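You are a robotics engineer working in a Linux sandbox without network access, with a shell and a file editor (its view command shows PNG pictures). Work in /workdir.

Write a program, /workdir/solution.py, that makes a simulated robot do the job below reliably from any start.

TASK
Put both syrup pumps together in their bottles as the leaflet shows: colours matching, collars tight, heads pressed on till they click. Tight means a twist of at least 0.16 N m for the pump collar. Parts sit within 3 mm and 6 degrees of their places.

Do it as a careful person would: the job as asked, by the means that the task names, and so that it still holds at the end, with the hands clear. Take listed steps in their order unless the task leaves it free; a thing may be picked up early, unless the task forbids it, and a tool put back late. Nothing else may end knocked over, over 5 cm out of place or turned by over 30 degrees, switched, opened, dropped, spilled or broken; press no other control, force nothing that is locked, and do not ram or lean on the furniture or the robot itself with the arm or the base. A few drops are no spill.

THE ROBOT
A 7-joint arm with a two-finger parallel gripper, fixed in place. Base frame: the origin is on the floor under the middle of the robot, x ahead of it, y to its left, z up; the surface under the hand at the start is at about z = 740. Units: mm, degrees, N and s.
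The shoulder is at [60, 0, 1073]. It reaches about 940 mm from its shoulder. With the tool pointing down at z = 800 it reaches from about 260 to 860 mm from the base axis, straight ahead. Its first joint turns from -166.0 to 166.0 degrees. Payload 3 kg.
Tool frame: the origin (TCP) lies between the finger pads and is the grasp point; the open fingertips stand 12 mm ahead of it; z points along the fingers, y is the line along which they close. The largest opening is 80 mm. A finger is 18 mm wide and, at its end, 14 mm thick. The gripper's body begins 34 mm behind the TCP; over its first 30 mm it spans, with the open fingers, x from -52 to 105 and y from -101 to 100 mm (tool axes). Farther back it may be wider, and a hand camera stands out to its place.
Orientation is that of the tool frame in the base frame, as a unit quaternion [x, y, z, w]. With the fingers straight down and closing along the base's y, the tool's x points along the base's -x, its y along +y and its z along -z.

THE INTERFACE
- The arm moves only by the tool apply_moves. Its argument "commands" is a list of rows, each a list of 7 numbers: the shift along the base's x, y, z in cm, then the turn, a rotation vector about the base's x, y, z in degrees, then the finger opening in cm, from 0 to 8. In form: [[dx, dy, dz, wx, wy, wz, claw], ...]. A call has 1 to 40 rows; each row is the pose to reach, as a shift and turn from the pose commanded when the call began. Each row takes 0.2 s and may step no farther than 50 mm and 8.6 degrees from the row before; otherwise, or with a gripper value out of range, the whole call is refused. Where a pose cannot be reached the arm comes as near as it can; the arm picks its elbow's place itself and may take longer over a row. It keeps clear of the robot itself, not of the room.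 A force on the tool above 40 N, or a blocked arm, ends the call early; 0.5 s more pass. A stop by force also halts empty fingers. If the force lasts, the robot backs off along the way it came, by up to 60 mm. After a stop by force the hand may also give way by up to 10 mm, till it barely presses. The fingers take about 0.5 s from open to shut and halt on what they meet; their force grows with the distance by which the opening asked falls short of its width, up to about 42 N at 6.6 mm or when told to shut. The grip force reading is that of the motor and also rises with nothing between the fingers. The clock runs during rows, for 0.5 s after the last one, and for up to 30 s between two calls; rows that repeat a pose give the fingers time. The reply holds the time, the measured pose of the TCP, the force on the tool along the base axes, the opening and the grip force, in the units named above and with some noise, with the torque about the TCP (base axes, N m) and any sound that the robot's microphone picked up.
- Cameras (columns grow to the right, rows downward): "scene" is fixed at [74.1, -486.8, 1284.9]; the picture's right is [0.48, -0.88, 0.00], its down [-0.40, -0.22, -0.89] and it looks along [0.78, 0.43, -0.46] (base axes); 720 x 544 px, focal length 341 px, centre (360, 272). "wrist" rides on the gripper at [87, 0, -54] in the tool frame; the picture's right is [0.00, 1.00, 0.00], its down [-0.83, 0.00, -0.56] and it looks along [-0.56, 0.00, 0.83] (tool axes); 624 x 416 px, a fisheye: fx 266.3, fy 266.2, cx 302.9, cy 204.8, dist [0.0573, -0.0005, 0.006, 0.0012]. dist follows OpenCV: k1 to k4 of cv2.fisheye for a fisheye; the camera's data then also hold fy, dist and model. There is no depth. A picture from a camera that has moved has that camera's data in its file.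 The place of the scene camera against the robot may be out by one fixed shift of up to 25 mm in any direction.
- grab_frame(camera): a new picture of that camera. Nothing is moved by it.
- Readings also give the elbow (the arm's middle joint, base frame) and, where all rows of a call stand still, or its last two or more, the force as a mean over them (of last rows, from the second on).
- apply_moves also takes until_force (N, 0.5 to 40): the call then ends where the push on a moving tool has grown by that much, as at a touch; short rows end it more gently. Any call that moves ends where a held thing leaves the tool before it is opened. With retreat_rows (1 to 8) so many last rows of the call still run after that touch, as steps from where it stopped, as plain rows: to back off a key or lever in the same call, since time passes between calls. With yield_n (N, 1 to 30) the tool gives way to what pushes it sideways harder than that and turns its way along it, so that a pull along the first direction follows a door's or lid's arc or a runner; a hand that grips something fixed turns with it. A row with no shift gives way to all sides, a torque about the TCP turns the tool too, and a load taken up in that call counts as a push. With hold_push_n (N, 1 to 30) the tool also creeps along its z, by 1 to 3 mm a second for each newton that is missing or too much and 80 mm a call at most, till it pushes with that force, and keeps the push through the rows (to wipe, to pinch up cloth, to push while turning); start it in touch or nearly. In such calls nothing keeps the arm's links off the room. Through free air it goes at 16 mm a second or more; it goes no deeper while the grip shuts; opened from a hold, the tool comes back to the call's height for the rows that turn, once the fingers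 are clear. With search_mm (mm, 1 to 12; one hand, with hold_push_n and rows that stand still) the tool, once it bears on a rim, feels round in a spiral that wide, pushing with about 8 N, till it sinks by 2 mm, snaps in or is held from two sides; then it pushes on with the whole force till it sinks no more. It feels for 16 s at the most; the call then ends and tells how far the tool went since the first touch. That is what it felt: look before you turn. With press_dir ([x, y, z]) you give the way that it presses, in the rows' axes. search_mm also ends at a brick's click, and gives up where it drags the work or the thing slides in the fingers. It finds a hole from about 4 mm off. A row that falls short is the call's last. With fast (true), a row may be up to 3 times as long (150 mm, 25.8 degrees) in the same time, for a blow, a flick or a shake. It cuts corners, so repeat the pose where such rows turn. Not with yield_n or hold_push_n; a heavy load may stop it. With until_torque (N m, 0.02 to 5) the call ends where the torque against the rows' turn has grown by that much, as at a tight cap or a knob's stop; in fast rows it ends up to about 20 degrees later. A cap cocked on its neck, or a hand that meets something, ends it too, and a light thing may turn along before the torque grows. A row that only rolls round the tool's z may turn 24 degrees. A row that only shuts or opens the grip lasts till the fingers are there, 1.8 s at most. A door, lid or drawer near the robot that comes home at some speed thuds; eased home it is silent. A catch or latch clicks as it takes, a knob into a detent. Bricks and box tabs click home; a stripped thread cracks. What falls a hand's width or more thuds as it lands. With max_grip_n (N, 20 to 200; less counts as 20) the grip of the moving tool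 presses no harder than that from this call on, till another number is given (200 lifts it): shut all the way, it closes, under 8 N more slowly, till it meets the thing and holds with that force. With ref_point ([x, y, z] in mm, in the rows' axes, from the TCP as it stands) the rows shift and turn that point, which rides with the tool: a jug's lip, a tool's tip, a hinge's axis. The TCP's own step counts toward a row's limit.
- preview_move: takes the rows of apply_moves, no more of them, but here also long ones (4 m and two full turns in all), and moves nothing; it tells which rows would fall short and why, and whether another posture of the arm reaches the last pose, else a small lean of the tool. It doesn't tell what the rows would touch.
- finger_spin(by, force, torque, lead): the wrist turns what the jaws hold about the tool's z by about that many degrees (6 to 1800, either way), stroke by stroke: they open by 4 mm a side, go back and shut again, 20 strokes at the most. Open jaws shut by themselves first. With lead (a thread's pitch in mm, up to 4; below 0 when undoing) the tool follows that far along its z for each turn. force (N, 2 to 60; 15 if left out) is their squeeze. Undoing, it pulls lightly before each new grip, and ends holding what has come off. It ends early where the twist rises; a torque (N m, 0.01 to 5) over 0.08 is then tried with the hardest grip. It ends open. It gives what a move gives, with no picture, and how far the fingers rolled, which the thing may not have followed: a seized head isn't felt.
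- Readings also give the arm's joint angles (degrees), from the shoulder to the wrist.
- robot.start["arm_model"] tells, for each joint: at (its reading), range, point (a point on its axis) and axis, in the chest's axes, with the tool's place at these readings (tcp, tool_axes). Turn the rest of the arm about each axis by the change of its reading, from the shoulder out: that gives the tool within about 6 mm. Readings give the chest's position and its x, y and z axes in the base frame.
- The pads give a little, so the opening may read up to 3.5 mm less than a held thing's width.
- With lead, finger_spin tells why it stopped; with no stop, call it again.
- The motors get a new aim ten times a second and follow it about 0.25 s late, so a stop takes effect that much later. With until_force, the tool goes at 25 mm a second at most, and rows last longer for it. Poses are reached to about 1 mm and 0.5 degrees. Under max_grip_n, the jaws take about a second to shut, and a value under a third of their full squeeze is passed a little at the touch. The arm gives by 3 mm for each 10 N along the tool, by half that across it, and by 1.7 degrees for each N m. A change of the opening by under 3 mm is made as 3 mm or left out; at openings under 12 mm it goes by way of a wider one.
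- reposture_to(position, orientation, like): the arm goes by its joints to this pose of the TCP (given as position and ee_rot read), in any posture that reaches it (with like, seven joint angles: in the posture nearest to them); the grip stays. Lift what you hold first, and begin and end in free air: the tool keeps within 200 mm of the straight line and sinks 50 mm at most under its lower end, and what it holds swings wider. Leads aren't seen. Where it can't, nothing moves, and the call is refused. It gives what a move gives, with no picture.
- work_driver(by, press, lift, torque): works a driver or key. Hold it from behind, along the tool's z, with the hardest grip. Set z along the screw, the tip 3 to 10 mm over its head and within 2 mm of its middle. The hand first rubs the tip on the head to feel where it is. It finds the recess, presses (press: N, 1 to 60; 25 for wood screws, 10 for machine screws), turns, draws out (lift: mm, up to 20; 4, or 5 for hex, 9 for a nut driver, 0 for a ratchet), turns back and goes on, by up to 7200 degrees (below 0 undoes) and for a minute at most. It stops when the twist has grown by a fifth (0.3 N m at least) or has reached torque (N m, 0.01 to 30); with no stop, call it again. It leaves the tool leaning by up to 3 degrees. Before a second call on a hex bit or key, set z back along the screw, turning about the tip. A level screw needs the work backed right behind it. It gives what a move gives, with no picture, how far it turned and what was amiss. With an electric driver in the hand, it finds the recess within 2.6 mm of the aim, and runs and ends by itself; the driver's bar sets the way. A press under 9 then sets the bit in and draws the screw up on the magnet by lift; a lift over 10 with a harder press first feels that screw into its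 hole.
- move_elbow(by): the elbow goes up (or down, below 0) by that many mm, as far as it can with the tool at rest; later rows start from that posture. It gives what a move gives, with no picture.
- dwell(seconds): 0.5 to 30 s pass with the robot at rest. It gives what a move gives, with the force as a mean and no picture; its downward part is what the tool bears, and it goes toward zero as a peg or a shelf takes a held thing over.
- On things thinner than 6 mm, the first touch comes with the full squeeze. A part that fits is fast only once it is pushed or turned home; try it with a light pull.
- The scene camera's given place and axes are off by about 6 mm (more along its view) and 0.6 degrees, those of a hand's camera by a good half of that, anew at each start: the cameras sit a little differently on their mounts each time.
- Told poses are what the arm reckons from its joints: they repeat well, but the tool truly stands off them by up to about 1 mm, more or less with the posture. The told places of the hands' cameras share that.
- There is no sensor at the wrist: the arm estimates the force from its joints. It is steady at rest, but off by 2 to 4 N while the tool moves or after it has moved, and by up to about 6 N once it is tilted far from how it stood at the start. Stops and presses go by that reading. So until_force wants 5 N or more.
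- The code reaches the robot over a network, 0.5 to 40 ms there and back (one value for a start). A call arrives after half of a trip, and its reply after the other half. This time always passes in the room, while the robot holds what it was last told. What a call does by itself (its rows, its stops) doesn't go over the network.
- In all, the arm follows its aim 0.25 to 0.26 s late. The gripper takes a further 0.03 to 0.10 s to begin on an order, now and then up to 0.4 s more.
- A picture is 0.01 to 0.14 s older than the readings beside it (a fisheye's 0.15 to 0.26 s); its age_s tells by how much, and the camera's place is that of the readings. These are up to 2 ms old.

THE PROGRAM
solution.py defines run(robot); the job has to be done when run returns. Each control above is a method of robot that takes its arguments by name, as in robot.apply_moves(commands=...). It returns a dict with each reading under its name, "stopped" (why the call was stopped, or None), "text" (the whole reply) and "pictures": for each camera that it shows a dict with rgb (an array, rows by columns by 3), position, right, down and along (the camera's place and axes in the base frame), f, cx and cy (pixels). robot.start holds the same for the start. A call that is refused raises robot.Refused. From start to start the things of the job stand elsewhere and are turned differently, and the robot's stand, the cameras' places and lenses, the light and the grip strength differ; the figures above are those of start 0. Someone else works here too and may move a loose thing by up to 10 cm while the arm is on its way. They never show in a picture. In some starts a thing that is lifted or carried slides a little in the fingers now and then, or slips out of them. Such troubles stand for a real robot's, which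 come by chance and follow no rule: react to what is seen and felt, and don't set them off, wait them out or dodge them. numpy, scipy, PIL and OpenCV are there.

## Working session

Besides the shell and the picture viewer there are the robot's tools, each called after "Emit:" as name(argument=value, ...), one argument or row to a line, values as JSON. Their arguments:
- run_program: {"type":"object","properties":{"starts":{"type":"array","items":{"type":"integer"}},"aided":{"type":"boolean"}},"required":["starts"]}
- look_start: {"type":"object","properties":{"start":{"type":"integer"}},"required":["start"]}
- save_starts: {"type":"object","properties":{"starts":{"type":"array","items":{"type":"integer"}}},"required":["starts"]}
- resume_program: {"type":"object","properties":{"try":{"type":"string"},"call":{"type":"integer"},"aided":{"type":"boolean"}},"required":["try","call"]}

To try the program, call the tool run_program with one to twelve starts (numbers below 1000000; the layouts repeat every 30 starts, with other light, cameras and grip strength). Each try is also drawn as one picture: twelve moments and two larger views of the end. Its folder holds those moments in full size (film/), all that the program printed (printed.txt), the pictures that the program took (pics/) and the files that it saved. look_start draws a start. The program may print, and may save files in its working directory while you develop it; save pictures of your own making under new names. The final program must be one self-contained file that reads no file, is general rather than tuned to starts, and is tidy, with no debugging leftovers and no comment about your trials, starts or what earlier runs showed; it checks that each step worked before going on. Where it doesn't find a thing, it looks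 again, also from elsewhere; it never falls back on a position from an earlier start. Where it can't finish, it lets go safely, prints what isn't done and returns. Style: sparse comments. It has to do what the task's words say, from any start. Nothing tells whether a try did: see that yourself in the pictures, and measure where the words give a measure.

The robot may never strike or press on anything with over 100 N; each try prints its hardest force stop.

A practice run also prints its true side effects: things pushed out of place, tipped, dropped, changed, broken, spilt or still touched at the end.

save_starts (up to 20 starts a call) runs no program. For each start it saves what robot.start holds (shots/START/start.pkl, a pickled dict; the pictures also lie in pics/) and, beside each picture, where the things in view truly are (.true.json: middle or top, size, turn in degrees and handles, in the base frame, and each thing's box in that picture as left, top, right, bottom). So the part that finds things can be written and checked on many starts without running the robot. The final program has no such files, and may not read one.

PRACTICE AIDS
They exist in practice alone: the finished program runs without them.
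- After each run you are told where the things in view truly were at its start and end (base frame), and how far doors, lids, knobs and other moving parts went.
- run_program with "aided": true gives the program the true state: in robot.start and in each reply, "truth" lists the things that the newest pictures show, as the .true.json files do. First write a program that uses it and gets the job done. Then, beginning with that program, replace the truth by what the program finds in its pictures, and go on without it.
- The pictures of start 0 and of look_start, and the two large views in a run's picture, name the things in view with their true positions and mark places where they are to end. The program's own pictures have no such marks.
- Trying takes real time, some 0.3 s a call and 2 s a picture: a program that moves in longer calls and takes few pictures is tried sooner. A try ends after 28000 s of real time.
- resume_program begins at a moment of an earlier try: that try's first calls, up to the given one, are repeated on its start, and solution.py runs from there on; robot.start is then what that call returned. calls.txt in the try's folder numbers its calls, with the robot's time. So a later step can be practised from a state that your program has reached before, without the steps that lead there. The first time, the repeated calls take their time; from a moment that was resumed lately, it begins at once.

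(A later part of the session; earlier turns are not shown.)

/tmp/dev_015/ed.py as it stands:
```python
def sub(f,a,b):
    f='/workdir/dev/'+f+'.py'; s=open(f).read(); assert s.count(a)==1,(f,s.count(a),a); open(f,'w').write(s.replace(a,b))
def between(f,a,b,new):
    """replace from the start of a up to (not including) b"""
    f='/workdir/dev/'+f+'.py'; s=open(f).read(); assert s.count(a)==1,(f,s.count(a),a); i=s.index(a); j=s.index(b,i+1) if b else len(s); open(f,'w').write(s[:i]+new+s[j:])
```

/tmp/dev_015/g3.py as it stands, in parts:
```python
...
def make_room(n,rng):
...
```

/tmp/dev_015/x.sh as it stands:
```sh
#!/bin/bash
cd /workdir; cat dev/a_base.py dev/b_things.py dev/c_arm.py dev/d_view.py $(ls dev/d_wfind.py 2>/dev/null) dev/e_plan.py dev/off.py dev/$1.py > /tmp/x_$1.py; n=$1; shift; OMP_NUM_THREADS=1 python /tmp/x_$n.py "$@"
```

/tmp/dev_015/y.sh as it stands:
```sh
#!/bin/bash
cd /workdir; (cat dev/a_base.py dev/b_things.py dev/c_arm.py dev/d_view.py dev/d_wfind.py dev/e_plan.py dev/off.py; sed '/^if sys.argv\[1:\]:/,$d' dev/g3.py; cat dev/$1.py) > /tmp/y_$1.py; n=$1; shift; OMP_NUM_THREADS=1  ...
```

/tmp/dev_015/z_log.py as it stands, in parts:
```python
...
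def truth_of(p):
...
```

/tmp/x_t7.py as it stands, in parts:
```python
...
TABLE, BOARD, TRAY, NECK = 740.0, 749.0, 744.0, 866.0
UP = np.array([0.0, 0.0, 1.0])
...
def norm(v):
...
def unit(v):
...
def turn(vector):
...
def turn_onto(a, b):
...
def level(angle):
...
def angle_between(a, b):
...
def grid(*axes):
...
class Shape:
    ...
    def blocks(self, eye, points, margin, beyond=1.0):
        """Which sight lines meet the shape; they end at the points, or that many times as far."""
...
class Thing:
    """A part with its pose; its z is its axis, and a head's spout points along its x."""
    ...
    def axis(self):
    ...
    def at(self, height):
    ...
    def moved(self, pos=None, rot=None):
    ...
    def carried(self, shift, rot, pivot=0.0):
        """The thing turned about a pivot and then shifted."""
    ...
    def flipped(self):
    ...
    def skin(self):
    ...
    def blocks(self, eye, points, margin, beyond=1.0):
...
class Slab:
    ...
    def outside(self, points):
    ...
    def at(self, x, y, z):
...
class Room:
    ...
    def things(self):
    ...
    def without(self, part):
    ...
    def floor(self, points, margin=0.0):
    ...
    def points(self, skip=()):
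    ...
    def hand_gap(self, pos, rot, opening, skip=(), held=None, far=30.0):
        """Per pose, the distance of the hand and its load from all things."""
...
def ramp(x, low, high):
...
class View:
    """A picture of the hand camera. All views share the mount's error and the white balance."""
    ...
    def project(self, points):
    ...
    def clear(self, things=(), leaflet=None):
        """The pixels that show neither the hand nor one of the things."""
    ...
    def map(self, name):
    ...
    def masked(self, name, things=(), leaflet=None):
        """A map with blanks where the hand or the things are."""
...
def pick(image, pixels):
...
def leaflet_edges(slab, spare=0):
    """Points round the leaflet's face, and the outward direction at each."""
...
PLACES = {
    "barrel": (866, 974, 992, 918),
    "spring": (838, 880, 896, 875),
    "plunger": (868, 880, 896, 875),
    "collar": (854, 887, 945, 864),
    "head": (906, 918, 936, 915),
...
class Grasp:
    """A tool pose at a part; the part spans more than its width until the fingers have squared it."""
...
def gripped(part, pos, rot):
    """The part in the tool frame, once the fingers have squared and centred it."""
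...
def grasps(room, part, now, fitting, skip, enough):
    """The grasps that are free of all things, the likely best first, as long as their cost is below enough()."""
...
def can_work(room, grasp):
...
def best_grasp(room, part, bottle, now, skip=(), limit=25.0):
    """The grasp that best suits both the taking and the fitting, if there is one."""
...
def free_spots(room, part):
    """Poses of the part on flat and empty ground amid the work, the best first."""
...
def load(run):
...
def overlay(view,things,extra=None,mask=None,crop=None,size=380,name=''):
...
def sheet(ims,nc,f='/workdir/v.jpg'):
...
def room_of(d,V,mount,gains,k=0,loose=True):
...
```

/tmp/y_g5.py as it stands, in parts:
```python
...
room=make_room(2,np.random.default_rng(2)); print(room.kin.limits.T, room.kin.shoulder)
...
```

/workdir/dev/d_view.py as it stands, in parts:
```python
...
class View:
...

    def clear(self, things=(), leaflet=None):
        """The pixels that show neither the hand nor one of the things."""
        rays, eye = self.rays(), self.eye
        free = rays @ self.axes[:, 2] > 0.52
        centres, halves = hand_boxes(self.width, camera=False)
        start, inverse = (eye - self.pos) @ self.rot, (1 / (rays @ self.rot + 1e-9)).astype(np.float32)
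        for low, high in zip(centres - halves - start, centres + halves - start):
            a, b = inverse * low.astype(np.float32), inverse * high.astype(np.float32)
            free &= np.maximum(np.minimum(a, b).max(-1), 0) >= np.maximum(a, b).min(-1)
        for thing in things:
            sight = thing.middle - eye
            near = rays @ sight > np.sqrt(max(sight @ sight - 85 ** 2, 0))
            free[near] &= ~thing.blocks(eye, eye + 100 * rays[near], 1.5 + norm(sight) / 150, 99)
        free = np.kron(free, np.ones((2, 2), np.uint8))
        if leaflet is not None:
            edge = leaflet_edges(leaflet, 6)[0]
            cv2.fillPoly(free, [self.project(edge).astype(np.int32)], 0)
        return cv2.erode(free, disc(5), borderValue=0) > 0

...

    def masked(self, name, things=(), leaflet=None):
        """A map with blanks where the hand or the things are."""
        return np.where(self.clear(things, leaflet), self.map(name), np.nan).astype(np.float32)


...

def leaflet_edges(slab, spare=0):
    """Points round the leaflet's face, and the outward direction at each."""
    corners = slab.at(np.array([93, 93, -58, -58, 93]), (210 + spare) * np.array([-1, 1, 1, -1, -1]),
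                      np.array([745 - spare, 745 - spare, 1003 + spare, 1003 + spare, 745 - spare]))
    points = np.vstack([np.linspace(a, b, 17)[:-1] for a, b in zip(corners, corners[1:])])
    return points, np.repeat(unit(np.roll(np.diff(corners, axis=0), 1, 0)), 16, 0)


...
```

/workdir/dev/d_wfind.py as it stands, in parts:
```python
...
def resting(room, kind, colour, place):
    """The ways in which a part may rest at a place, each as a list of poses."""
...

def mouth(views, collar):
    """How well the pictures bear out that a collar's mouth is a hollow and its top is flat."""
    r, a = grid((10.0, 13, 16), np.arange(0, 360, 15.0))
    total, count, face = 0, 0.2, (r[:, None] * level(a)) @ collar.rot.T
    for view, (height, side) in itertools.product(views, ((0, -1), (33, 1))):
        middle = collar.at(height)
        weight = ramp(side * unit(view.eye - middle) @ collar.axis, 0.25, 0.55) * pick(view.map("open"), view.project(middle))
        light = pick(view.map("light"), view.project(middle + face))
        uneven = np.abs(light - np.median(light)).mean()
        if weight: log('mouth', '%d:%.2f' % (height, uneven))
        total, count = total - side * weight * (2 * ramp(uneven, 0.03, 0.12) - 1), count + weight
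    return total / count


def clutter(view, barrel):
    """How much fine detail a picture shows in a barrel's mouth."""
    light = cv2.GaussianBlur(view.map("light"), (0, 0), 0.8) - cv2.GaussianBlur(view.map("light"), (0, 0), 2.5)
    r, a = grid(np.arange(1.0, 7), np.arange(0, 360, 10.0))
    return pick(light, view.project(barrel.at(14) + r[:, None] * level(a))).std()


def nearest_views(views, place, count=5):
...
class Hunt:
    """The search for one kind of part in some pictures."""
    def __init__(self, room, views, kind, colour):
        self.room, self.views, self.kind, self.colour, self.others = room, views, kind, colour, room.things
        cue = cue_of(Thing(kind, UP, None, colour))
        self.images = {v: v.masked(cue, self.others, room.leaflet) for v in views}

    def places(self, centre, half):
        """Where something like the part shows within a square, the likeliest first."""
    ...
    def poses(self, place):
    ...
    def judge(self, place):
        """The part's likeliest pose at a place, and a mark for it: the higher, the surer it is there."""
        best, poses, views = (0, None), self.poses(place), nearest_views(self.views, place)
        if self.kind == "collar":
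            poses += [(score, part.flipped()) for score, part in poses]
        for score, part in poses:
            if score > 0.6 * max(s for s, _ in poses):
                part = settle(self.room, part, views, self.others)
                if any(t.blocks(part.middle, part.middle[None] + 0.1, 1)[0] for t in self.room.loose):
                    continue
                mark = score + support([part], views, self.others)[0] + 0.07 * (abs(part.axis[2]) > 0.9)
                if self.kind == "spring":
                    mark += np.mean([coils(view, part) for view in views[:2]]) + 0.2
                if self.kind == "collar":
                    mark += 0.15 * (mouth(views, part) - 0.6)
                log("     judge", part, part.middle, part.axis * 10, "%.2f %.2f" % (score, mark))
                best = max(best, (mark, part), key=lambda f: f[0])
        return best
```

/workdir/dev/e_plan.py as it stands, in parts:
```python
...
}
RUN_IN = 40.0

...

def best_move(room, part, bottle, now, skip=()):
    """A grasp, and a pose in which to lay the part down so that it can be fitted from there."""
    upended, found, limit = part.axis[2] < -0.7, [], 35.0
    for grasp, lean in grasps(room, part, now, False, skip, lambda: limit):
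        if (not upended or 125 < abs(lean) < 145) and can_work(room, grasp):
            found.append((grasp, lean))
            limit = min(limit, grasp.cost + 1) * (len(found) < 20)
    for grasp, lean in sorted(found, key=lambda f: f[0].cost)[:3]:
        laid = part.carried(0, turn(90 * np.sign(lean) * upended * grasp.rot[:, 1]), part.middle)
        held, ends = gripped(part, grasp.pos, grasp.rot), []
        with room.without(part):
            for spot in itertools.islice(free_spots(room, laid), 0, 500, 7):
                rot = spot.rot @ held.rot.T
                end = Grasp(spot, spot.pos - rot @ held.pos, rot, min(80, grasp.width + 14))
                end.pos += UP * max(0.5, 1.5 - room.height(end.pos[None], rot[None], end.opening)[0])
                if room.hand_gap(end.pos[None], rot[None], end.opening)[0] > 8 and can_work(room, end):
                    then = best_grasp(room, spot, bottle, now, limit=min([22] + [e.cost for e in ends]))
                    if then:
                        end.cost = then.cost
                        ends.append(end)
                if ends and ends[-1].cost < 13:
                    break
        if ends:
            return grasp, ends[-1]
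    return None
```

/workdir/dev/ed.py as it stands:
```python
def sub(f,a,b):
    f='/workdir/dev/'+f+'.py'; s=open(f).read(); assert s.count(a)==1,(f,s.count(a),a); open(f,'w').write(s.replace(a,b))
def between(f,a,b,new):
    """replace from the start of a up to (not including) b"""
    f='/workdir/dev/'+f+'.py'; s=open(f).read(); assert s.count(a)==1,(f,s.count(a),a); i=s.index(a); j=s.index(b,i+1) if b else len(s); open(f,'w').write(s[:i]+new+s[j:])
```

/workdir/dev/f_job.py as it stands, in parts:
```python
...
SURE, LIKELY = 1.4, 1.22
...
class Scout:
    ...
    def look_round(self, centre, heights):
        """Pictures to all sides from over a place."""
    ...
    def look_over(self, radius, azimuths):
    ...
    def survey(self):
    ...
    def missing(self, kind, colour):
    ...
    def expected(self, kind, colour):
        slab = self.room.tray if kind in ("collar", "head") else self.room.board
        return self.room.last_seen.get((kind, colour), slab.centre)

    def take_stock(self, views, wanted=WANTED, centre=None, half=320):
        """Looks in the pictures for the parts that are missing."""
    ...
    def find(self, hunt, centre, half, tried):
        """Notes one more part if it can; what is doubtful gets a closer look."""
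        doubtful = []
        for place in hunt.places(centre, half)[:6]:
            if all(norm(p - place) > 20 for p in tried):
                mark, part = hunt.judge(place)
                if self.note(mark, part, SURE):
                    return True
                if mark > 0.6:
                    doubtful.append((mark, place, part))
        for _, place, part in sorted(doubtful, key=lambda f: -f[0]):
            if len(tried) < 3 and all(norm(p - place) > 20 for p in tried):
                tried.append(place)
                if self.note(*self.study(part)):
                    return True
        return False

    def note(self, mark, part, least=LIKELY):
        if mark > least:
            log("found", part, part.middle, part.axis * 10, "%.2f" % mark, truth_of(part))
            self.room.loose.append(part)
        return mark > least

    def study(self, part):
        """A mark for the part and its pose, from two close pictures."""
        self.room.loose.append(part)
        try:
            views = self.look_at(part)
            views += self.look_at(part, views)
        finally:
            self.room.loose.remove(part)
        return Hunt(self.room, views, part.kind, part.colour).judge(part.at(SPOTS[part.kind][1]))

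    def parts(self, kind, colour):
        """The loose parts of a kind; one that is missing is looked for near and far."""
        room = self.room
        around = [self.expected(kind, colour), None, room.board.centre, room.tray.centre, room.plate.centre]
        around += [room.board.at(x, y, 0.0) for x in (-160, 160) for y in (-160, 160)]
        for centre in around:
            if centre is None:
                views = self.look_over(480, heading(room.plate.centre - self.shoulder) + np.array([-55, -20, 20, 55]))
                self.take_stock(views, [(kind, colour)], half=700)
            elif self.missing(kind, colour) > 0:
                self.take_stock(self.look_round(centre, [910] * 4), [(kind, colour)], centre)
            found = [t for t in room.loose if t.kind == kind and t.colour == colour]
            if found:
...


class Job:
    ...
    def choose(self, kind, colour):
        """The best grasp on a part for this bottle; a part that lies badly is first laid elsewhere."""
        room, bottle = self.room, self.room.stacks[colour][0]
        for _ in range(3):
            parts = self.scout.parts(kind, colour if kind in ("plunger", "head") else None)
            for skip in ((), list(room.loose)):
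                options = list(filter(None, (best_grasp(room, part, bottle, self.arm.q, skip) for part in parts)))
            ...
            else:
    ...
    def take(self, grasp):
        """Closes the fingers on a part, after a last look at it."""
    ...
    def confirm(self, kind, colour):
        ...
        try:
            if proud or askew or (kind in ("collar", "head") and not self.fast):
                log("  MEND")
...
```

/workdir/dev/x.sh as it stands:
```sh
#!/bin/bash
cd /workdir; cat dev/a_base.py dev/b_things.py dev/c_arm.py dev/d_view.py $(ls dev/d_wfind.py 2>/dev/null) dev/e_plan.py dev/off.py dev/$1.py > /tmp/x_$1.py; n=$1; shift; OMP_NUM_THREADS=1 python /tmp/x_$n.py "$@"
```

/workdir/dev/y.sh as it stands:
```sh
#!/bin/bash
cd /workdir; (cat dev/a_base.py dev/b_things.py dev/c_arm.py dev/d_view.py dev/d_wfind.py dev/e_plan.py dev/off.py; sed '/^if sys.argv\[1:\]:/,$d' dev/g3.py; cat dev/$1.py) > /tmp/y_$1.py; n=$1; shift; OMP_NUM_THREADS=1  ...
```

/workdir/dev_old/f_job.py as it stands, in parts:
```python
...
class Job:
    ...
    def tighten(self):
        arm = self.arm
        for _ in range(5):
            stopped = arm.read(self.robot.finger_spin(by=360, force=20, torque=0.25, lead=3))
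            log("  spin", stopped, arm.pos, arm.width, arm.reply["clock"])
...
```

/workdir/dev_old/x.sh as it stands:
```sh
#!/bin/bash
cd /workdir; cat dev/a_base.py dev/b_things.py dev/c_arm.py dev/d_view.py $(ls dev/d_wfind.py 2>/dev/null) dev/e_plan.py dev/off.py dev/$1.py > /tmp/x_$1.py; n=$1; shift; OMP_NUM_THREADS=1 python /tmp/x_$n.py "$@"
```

View /workdir/v.jpg

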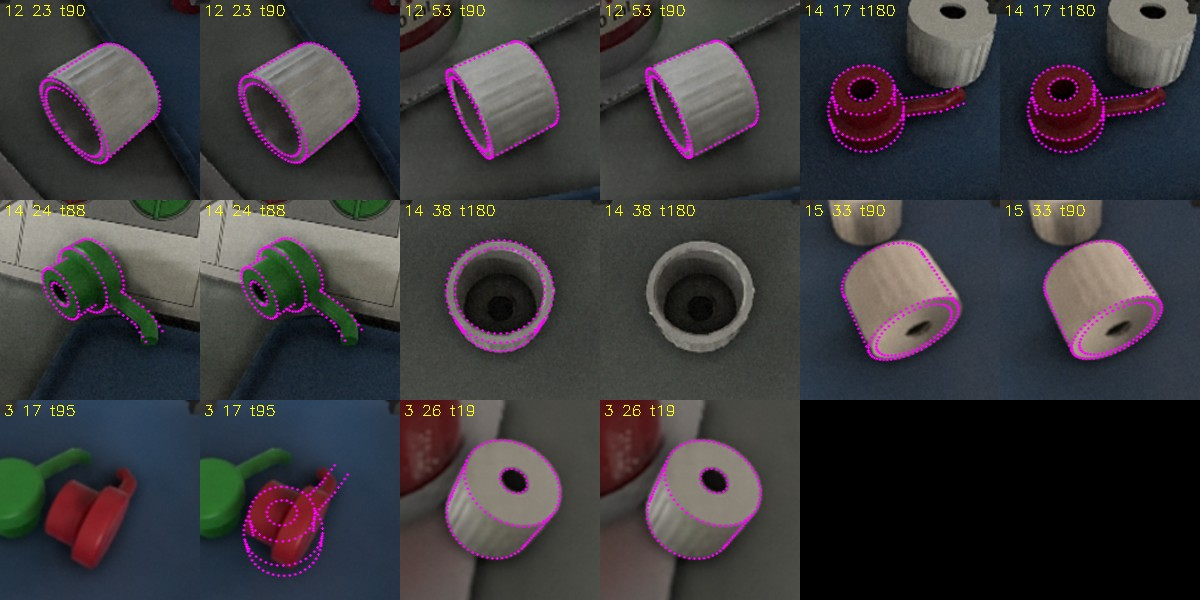

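```bash
cd /workdir; cat > dev/t6.py <<'E'
def log(*a): pass
def cueim(v,im,c,things=[]):
    w=View(dict(v.lens,rgb=np.dstack([np.nan_to_num(im*200,nan=70).astype(np.uint8)]*3)),v.pos,v.rot,v.width,v.mount,v.gains); return overlay(w,things,crop=(c,50),size=200)
ims=[]
for f,i,col,c in (('3',17,'red',[576,298,757.]),('14',24,'green',[514,250,763.])):
    d,V,mount,gains=load('runs/017_start'+f); room=room_of(d,V,mount,gains,1 if f=='3' else 2); c=np.array(c); room.loose=[t for t in room.loose if norm(t.middle-c)>25]
    vs=[V[j] for j in range(i,i+6)]; h=Hunt(room,vs,'head',col); P=h.places(c+[40,30,0],320); print(np.array(P)); p=min(P,key=lambda p:norm(p-c))
    print([('%.2f'%s,t.middle,t.axis) for s,t in h.poses(p)]); nv=nearest_views(vs,p)[:3]
    ims+=[overlay(v,[],crop=(c,50),size=200) for v in nv]+[cueim(v,h.images[v],c) for v in nv]
d,V,mount,gains=load('runs/017_start15'); room=room_of(d,V,mount,gains,3); c=np.array([605,282,766.]); 
ims+=[overlay(V[j],[],crop=(c,50),size=200) for j in range(33,39)]
sheet(ims,6)
E
dev/x.sh t6
```

```text
[[572.5 283.7 761. ]]
[('0.66', array([572.5, 283.7, 761. ]), array([ 0.9, -0.3, -0.1])), ('0.41', array([584.3, 281.6, 758. ]), array([-1. ,  0.2,  0.1])), ('0.37', array([572.5, 283.7, 753. ]), array([0., 0., 1.])), ('0.47', array([571.4, 282.6, 759. ]), array([-0.,  0., -1.]))]
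[[506.4 242.7 757. ]]
[('0.39', array([504.4, 232.9, 760. ]), array([0.2, 1. , 0.1])), ('0.36', array([506.4, 238.2, 760. ]), array([-0.9,  0.4,  0. ])), ('0.32', array([504.9, 241.2, 752. ]), array([0., 0., 1.])), ('0.26', array([503.8, 246.2, 755. ]), array([ 0., -0., -1.]))]
```

View /workdir/v.jpg

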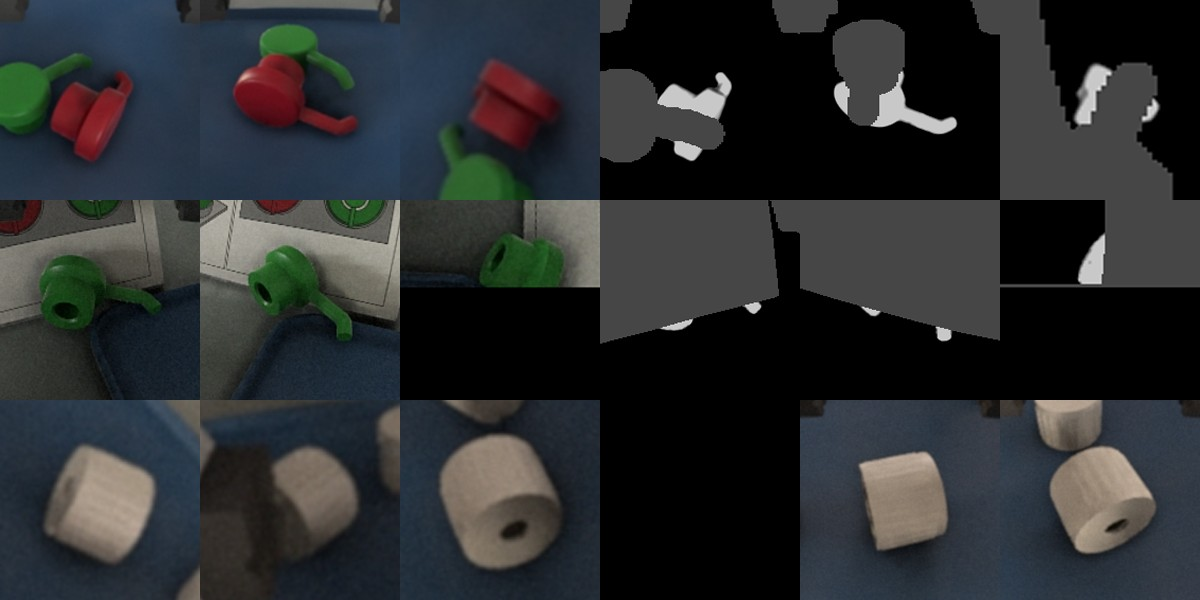

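```bash
cd /workdir/dev; python - <<'E'
from ed import *
between('d_wfind','def mouth(','def clutter(','''def holed(views, collar):
    """How well the pictures bear out that the small hole is in a collar's top, from -1 to 1."""
    r, a = grid((1.5, 4, 12, 15), np.arange(0, 360, 15.0))
    total, count, face = 0, 0.2, (r[:, None] * level(a)) @ collar.rot.T
    for view, (height, side) in itertools.product(views, ((0, -1), (33, 1))):
        middle = collar.at(height)
        weight = ramp(side * unit(view.eye - middle) @ collar.axis, 0.25, 0.55)
        weight *= pick(view.map("open"), view.project(middle))
        light = pick(view.map("light"), view.project(middle + face))
        dark = np.percentile(light[r > 8], 25) - np.percentile(light[r < 8], 15)
        if weight: log('mouth', '%d:%.2f' % (height, dark))
        total, count = total + side * weight * (2 * ramp(dark, 0.15, 0.4) - 1), count + weight
    return total / count


''')
sub('d_wfind','(mouth(views, part) - 0.6)','(holed(views, part) - 0.6)')
sub('d_wfind','''        self.images = {v: v.masked(cue, self.others, room.leaflet) for v in views}''','''        alike = [t for t in self.others if colour in (None, t.colour)]
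        sheet = leaflet_edges(room.leaflet, 6, 30 if colour else 0)[0]
        self.images = {v: v.masked(cue, alike, sheet) for v in views}''')
sub('d_wfind','''if any(t.blocks(part.middle, part.middle[None] + 0.1, 1)[0] for t in self.room.loose):''','''if not self.colour and any(t.blocks(part.middle, part.middle[None] + 0.1, 1) for t in self.room.loose):''')
sub('d_wfind','''                log("     judge"''','''                mark += 0.15 * (self.kind == "head")
                log("     judge"''')
sub('d_view','def clear(self, things=(), leaflet=None):\n        """The pixels that show neither the hand nor one of the things."""','def clear(self, things=(), sheet=None):\n        """The pixels that show neither the hand, nor one of the things, nor the sheet with that outline."""')
sub('d_view','''        if leaflet is not None:
            edge = leaflet_edges(leaflet, 6)[0]
            cv2.fillPoly(free, [self.project(edge).astype(np.int32)], 0)''','''        if sheet is not None:
            cv2.fillPoly(free, [self.project(sheet).astype(np.int32)], 0)''')
sub('d_view','def masked(self, name, things=(), leaflet=None):','def masked(self, name, things=(), sheet=None):')
sub('d_view','self.clear(things, leaflet)','self.clear(things, sheet)')
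between('d_view','def leaflet_edges(','    points = np.vstack([np.linspace(a, b, 17)','''def leaflet_edges(slab, spare=0, foot=0):
    """Points round the leaflet's face above its foot, and the outward direction at each."""
    up = np.array([foot - spare, foot - spare, 258 + spare, 258 + spare, foot - spare])
    corners = slab.at(93 - 0.585 * up, (210 + spare) * np.array([-1, 1, 1, -1, -1]), 745 + up)
''')
E
cd ..;  dev/x.sh t7 x m | sed 's/  */ /g; s/:0\./:./g' | awk '{ if($3=="collar"){ s=""; for(i=1;i<=NF;i++){ if($i ~ /\//){ if(!(n++)) s=s" "$i } else if(!n) s=s" "$i }; n=0; t=""; for(i=1;i<=NF;i++) if($i ~ /\//) t=t" "$i; print s" ## "t } else print }' | sed 's/rank . //; s/err \[[^]]*\]//' | cut -c1-170
```

```text
 12 23 collar t90 mark 1.70 tilt 87  33:-0.09 33:.02 92:.88/1.43 ##  92:.88/1.43 0:.76/.95 87:.88/1.70 179:.76/1.20
 12 23 collar t90 mark 1.78 tilt 90  33:-0.03 33:-0.07 33:-0.11 90:.89/1.45 ##  90:.89/1.45 0:.66/.78 90:.89/1.78 179:.66/1.09
 12 53 collar t90 mark 1.78 tilt 89  33:-0.05 33:-0.05 90:.88/1.54 ##  90:.88/1.54 0:.72/.89 89:.88/1.78 179:.72/1.12
 12 53 collar t90 mark 1.75 tilt 89  0:.65 33:-0.06 90:.84/1.38 ##  90:.84/1.38 0:.60/.67 89:.84/1.75 179:.60/1.02
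14 17 head t180 mark 1.80 tilt 179  84:.69/1.27 103:.57/1.08 17:.71/1.56 179:.87/1.80 3s
14 17 head t180 mark 1.89 tilt 179  81:.71/1.32 100:.65/1.19 14:.71/1.49 179:.91/1.89 4s
14 24 head t88 mark 1.31 tilt 88  83:.49/1.03 88:.60/1.31 0:.61/1.23 2s
14 24 head t88 mark 1.28 tilt 88  92:.44/.92 88:.49/1.28 0:.58/1.21 3s
 14 38 collar t180 mark 1.72 tilt 179  0:-0.11 0:-0.07 94:.68/1.13 ##  94:.68/1.13 0:.79/1.34 81:.68/.85 179:.79/1.72
 14 38 collar t180 mark 0.37 tilt 87  33:.05 33:-0.08 33:-0.01 91:.19/.13 ##  91:.19/.13 0:.13/.06 87:.19/.37 179:.13/.34
 15 33 collar t90 mark 1.51 tilt 90  0:.75 90:.85/1.15 ##  90:.85/1.15 16:.75/.92 90:.85/1.51 179:.75/1.08
 15 33 collar t90 mark 1.78 tilt 90  0:1.05 0:.76 90:.94/1.38 ##  90:.94/1.38 10:.72/.88 90:.94/1.78 169:.72/1.16
3 17 head t95 mark 1.37 tilt 96  96:.67/1.37 102:.46/.91 1s
3 17 head t95 mark 1.57 tilt 97  97:.81/1.57 97:.52/1.16 179:.50/.94 3s
 3 26 collar t19 mark 1.73 tilt 18  0:-0.07 33:-0.25 85:.70/.81 ##  85:.70/.81 18:.82/1.73 95:.70/.95 161:.82/1.32
 3 26 collar t19 mark 1.76 tilt 18  33:-0.12 33:-0.05 0:-0.10 91:.70/.83 ##  91:.70/.83 18:.78/1.76 85:.70/.90 161:.78/1.20
```

View /workdir/v.jpg

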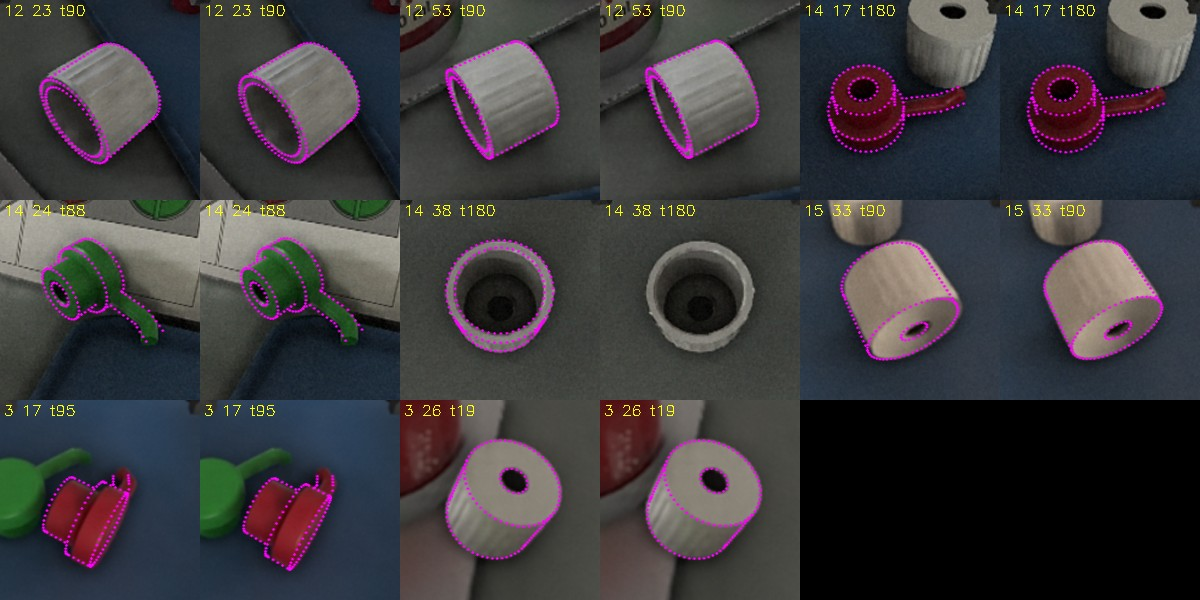

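```bash
cd /workdir/dev; python - <<'E'
from ed import *
between('e_plan','def best_move(',None,'''def tipped(room, grasp, angle):
    """The gripped part, swung about the closing line toward upright, if the hand can set it down so."""
    held = gripped(grasp.part, grasp.pos, grasp.rot)
    rot = min((turn(a * grasp.rot[:, 1]) @ grasp.rot for a in (-angle, angle)), key=lambda r: r[2, 2])
    laid = held.carried(0, rot)
    gain = angle_between(grasp.part.axis, UP) - angle_between(laid.axis, UP)
    clear = room.height((TABLE - laid.skin()[:, 2].min()) * UP[None], rot[None], grasp.opening)[0] > -2
    if angle and (gain < angle - 8 or not clear or (laid.kind == "head" and abs(laid.rot[2, 0]) > 0.45)):
        return None
    return laid.moved(laid.pos + grasp.pos)


def best_end(room, grasp, laid, bottle, now):
    """Where to set a gripped part down; a slim one has to be fit to take from there."""
    held, best = gripped(grasp.part, grasp.pos, grasp.rot), None
    for spot in itertools.islice(free_spots(room, laid), 0, 500, 7):
        rot = spot.rot @ held.rot.T
        end = Grasp(spot, spot.pos - rot @ held.pos, rot, min(80, grasp.width + 14))
        end.pos += UP * max(0.5, 1.5 - room.height(end.pos[None], rot[None], end.opening)[0])
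        if room.hand_gap(end.pos[None], rot[None], end.opening)[0] > 8 and can_work(room, end):
            then = end if laid.kind in SQUAT else best_grasp(room, spot, bottle, now, limit=best.cost if best else 22)
            if then:
                best, end.cost = end, then.cost
        if best and best.cost < 13:
            break
    return best


def best_move(room, part, bottle, now, skip=()):
    """A grasp and a pose for setting the part down: tipped toward upright, or where it is easier to take."""
    for angle in (72, 0) if part.kind in SQUAT and part.axis[2] < 0.7 else (0,):
        found, limit = [], 35.0
        for grasp, _ in grasps(room, part, now, False, skip, lambda: limit):
            laid = tipped(room, grasp, angle)
            if laid and can_work(room, grasp):
                found.append((grasp, laid))
                limit = min(limit, grasp.cost + 1) * (len(found) < 20)
        for grasp, laid in sorted(found, key=lambda f: f[0].cost)[:3]:
            with room.without(part):
                end = best_end(room, grasp, laid, bottle, now)
            if end:
                return grasp, end
    return None


''')
sub('e_plan','RUN_IN = 40.0','SQUAT = ("collar", "head")\nRUN_IN = 40.0')
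sub('f_job','''(kind in ("collar", "head") and not self.fast)''','(kind in SQUAT and not self.fast)')
sub('f_job','''self.room.tray if kind in ("collar", "head") else''','self.room.tray if kind in SQUAT else')
sub('f_job','''                if self.note(mark, part, SURE):
                    return True
''','''                if mark > SURE and (part.kind not in SQUAT or part.axis[2] > 0.99):
                    return self.note(mark, part)
''')
sub('f_job','if self.note(*self.study(part)):','if self.note(*self.study(part, hunt.views)):')
between('f_job','    def note(self','        self.room.loose.append(part)\n        try:','''    def note(self, mark, part):
        if mark > LIKELY:
            log("found", part, part.middle, part.axis * 10, "%.2f" % mark, truth_of(part))
            self.room.loose.append(part)
        return mark > LIKELY

    def study(self, part, earlier=()):
        """A mark for the part and its pose, from two close pictures and the nearest earlier one."""
''')
sub('f_job','''        return Hunt(self.room, views, part.kind, part.colour).judge(''','''        views += nearest_views(earlier, part.middle, 1)
        return Hunt(self.room, views, part.kind, part.colour).judge(''')
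sub('f_job','''            if centre is None:
                views = self.look_over(''','''            if centre is None:
                self.survey()
            if centre is None and self.missing(kind, colour) > 0:
                views = self.look_over(''')
sub('f_job','''        for _ in range(3):
            parts = self.scout.parts(''','''        for _ in range(5):
            parts = self.scout.parts(''')
sub('f_job','''        room, bottle = self.room, self.room.stacks[colour][0]
        for _ in range(5):
            parts = self.scout.parts(kind, colour if kind in ("plunger", "head") else None)
''','''        room = self.room
        for _ in range(5):
            parts = self.scout.parts(kind, colour if kind in ("plunger", "head") else None)
            bottle = room.stacks[colour][0]
''')
sub('f_job','''            elif self.missing(kind, colour) > 0:
                self.take_stock(self.look_round(centre''','''            elif self.missing(kind, colour) > 0:
                self.take_stock(self.look_round(centre''')
E
cd ..; cat > dev/g8.py <<'E'
# dropped collars/heads in random poses near the stand: y.sh g8 seed count
rng=np.random.default_rng(int(sys.argv[1])); q=np.array([0,20,0,100,0,60,0.]); stat={}
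def log(*a): pass
for it in range(int(sys.argv[2])):
    n=rng.choice([i for i in range(30) if i!=19]); room=make_room(n,rng); room.loose=[t for t in room.loose if t.kind in SQUAT]
    kind=rng.choice(sys.argv[3:] or SQUAT); col='red' if kind in ('head','plunger') else None
    for c in ('red','green'):
        b=room.stacks[c][0]
        for k in list(PLACES)[:list(PLACES).index(kind)]: room.stacks[c].append(Thing(k,[*b.pos[:2],PLACES[k][0]],b.rot))
    b=room.stacks['red'][0]; room.loose=[t for t in room.loose if (t.kind,t.colour)!=(kind,col)]
    while True:
        src=room.tray.centre if kind in SQUAT else room.board.centre
        c=room.plate.centre+rng.uniform(0,.8)*(src-room.plate.centre)+rng.normal(0,75,3)*[1,1,0]
        W=resting(room,kind,col,c); w=W[rng.integers(len(W))]; p=w[rng.integers(len(w))]
        if kind=='collar' and rng.random()<.4: p=p.flipped()
        sk=p.skin(); p=p.moved(p.pos+UP*(room.floor(sk)-sk[:,2]).max())
        if KDTree(room.points()).query(p.skin())[0].min()>3 and all(norm((p.middle-h.pos)[:2])>h.shape.radius for h in room.things) and room.leaflet.outside(p.middle)>10: break
    o='%2d %s r%d d%d'%(n,kind,norm(p.middle[:2]),min(norm((p.middle-x.pos)[:2]) for x in room.bottles)); t=time.time(); r='loop'
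    for step in range(5):
        room.loose.append(p); o+=' [%d]'%angle_between(p.axis,UP)
        g=best_grasp(room,p,b,q)
        if g: o+=' fit%d/%d'%(g.cost,g.lean); r='ok%d'%step; break
        m=best_move(room,p,b,q)
        if not m: r='fail'; o+=' FAIL'; pickle.dump((room,p,b),open('/tmp/fail8_%s_%d.pkl'%(sys.argv[1],it),'wb')); break
        room.loose.remove(p); p=m[1].part; o+=' move%d'%m[0].cost; z=p.axis[2]
        goal=UP if z>.7 else -UP if z<-.7 else unit(p.axis*[1,1,0]); p=p.carried(0,turn_onto(p.axis,goal),p.middle)
        if kind=='head' and abs(z)<.7: p=min((p.carried(0,turn(a*p.axis),p.middle) for a in np.arange(-45,46,3.)),key=lambda t:abs(t.rot[2,0]+.29))
        sk=p.skin(); p=p.moved(p.pos+UP*(room.floor(sk)-sk[:,2]).max())
    stat[r]=stat.get(r,0)+1
    if r!='ok0' or time.time()-t>10: print(it,o,'%ds'%(time.time()-t),flush=True)
print(stat)
E
sed -n '/def parts/,/raise Lost/p' dev/f_job.py; (timeout 500 dev/y.sh g8 1 25 > /tmp/o1 2>&1 &  timeout 500 dev/y.sh g8 2 25 > /tmp/o2 2>&1; wait); tail -n 30 /tmp/o1 /tmp/o2
```

```text
    def parts(self, kind, colour):
        """The loose parts of a kind; one that is missing is looked for near and far."""
        room = self.room
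        around = [self.expected(kind, colour), None, room.board.centre, room.tray.centre, room.plate.centre]
        around += [room.board.at(x, y, 0.0) for x in (-160, 160) for y in (-160, 160)]
        for centre in around:
            if centre is None:
                self.survey()
            if centre is None and self.missing(kind, colour) > 0:
                views = self.look_over(480, heading(room.plate.centre - self.shoulder) + np.array([-55, -20, 20, 55]))
                self.take_stock(views, [(kind, colour)], half=700)
            elif self.missing(kind, colour) > 0:
                self.take_stock(self.look_round(centre, [910] * 4), [(kind, colour)], centre)
            found = [t for t in room.loose if t.kind == kind and t.colour == colour]
            if found:
                return found
        raise Lost(f"the {Thing(kind, UP, None, colour)} is not to be found")
==> /tmp/o1 <==
0 13 collar r685 d111 [179] move6 [179] move4 [89] fit11/65 17s
1  9 head r743 d64 [89] FAIL 1s
3 15 collar r629 d111 [90] move3 [89] fit11/60 42s
6 18 head r580 d157 [179] move11 [89] move7 [89] move7 [89] move7 [89] move7 53s
7 24 collar r643 d153 [89] move7 [89] fit16/-75 11s
8  3 collar r649 d87 [90] move3 [89] fit14/70 41s
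9  8 collar r703 d96 [179] move6 [89] fit13/65 4s
12 16 head r862 d207 [179] move12 [89] move7 [89] move7 [89] move7 [89] move7 46s
15 24 collar r667 d127 [179] move3 [179] move4 [89] fit14/50 18s
16 18 head r712 d115 [0] FAIL 1s
19  3 head r675 d95 [179] move4 [179] move10 [89] fit20/-70 20s
20  6 collar r669 d124 [90] move11 [0] fit1/0 13s
21 21 head r776 d141 [89] move8 [89] fit20/-70 5s
23  2 head r866 d196 [0] FAIL 0s
{'ok2': 3, 'fail': 3, 'ok0': 11, 'ok1': 6, 'loop': 2}

==> /tmp/o2 <==
1 16 head r738 d139 [89] move11 [90] move7 [90] move7 [90] move7 [90] move7 41s
2 17 head r775 d106 [89] move16 [90] move7 [90] move7 [90] move7 [90] move7 43s
3  7 head r659 d107 [89] move9 [89] fit23/-85 2s
5 15 head r620 d133 [89] move8 [89] move8 [89] move8 [89] move8 [89] move8 32s
6 29 collar r741 d104 [179] move8 [89] move5 [90] move4 [89] move5 [90] move5 158s
7 13 head r672 d88 [89] move16 [89] move7 [89] move7 [89] move7 [89] move7 32s
8  6 head r668 d125 [89] move10 [90] move7 [90] move7 [90] move7 [90] move7 36s
9 21 head r554 d130 [89] move14 [90] move10 [89] move10 [90] move10 [89] move10 17s
12  2 collar r663 d114 [89] move20 [0] fit6/10 8s
15  0 collar r741 d118 [179] move8 [89] fit11/60 3s
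17 15 head r585 d93 [179] move8 [179] move12 [89] move7 [89] move7 [89] move7 48s
18 25 head r540 d136 [89] FAIL 0s
19 24 collar r621 d82 [179] move5 [89] fit13/50 4s
20 16 collar r830 d177 [89] move3 [90] fit22/85 42s
{'ok0': 11, 'loop': 8, 'ok1': 5, 'fail': 1}
```

```bash
cd /workdir; wc -l dev/*.py; cat dev/mk.sh dev/x.sh dev/y.sh dev/lg.sh
```

```text
    90 dev/a_base.py
   153 dev/b_things.py
   330 dev/c_arm.py
    47 dev/col1.py
   214 dev/d_view.py
   290 dev/d_wfind.py
     8 dev/e1.py
    33 dev/e2.py
    10 dev/e3.py
   246 dev/e_plan.py
     5 dev/ed.py
   528 dev/f_job.py
    15 dev/ft.py
    27 dev/g1.py
     8 dev/g2.py
    61 dev/g3.py
    61 dev/g3b.py
    16 dev/g4.py
     7 dev/g5.py
    17 dev/g6.py
    32 dev/g7.py
    31 dev/g8.py
    20 dev/hand.py
    14 dev/inject.py
    16 dev/lay.py
     8 dev/lay2.py
    16 dev/lay3.py
    35 dev/lib0.py
    45 dev/m1.py
    48 dev/m2.py
    54 dev/m3.py
    73 dev/meas.py
    13 dev/meas1.py
    19 dev/meas2.py
    16 dev/meas3.py
     9 dev/mkroom.py
    34 dev/off.py
     9 dev/sh.py
     7 dev/sh2.py
    10 dev/show.py
    17 dev/t1.py
    26 dev/t2.py
    26 dev/t3.py
    17 dev/t4.py
    37 dev/t5.py
    12 dev/t6.py
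    21 dev/t7.py
     9 dev/t_kin.py
     7 dev/t_plan.py
    34 dev/z_log.py
  2881 total
#!/bin/bash
cd /workdir; cat dev/a_base.py dev/b_things.py dev/c_arm.py dev/d_view.py dev/d_wfind.py dev/e_plan.py dev/f_job.py dev/z_log.py $1 > solution.py; python -c "import solution" && rm -rf __pycache__; wc -l solution.py
#!/bin/bash
cd /workdir; cat dev/a_base.py dev/b_things.py dev/c_arm.py dev/d_view.py $(ls dev/d_wfind.py 2>/dev/null) dev/e_plan.py dev/off.py dev/$1.py > /tmp/x_$1.py; n=$1; shift; OMP_NUM_THREADS=1 python /tmp/x_$n.py "$@"
#!/bin/bash
cd /workdir; (cat dev/a_base.py dev/b_things.py dev/c_arm.py dev/d_view.py dev/d_wfind.py dev/e_plan.py dev/off.py; sed '/^if sys.argv\[1:\]:/,$d' dev/g3.py; cat dev/$1.py) > /tmp/y_$1.py; n=$1; shift; OMP_NUM_THREADS=1 python /tmp/y_$n.py "$@"
#!/bin/bash
# lg.sh RUN from_pattern nlines
grep -v "judge\|  rows\|travel planned\|  posture\|^slab\|^board\|^stand\|^leaflet\|^elbow\|^chest\|^fingers r\|^strokes\|^stopped" /workdir/runs/$1/log.txt | awk '/^  view/{v=v" "$2; next} /^  grasp/{g=$0; next} {if(g){print substr(g,1,125); g=""} if(v){$0=$0" <v"v">"; v=""} print}' | sed -n "/${2:-.}/,\$p" | sed 's/  */ /g; s/\[ /[/g; s/ \]/]/g' | cut -c1-${4:-170} | head -${3:-60}
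```

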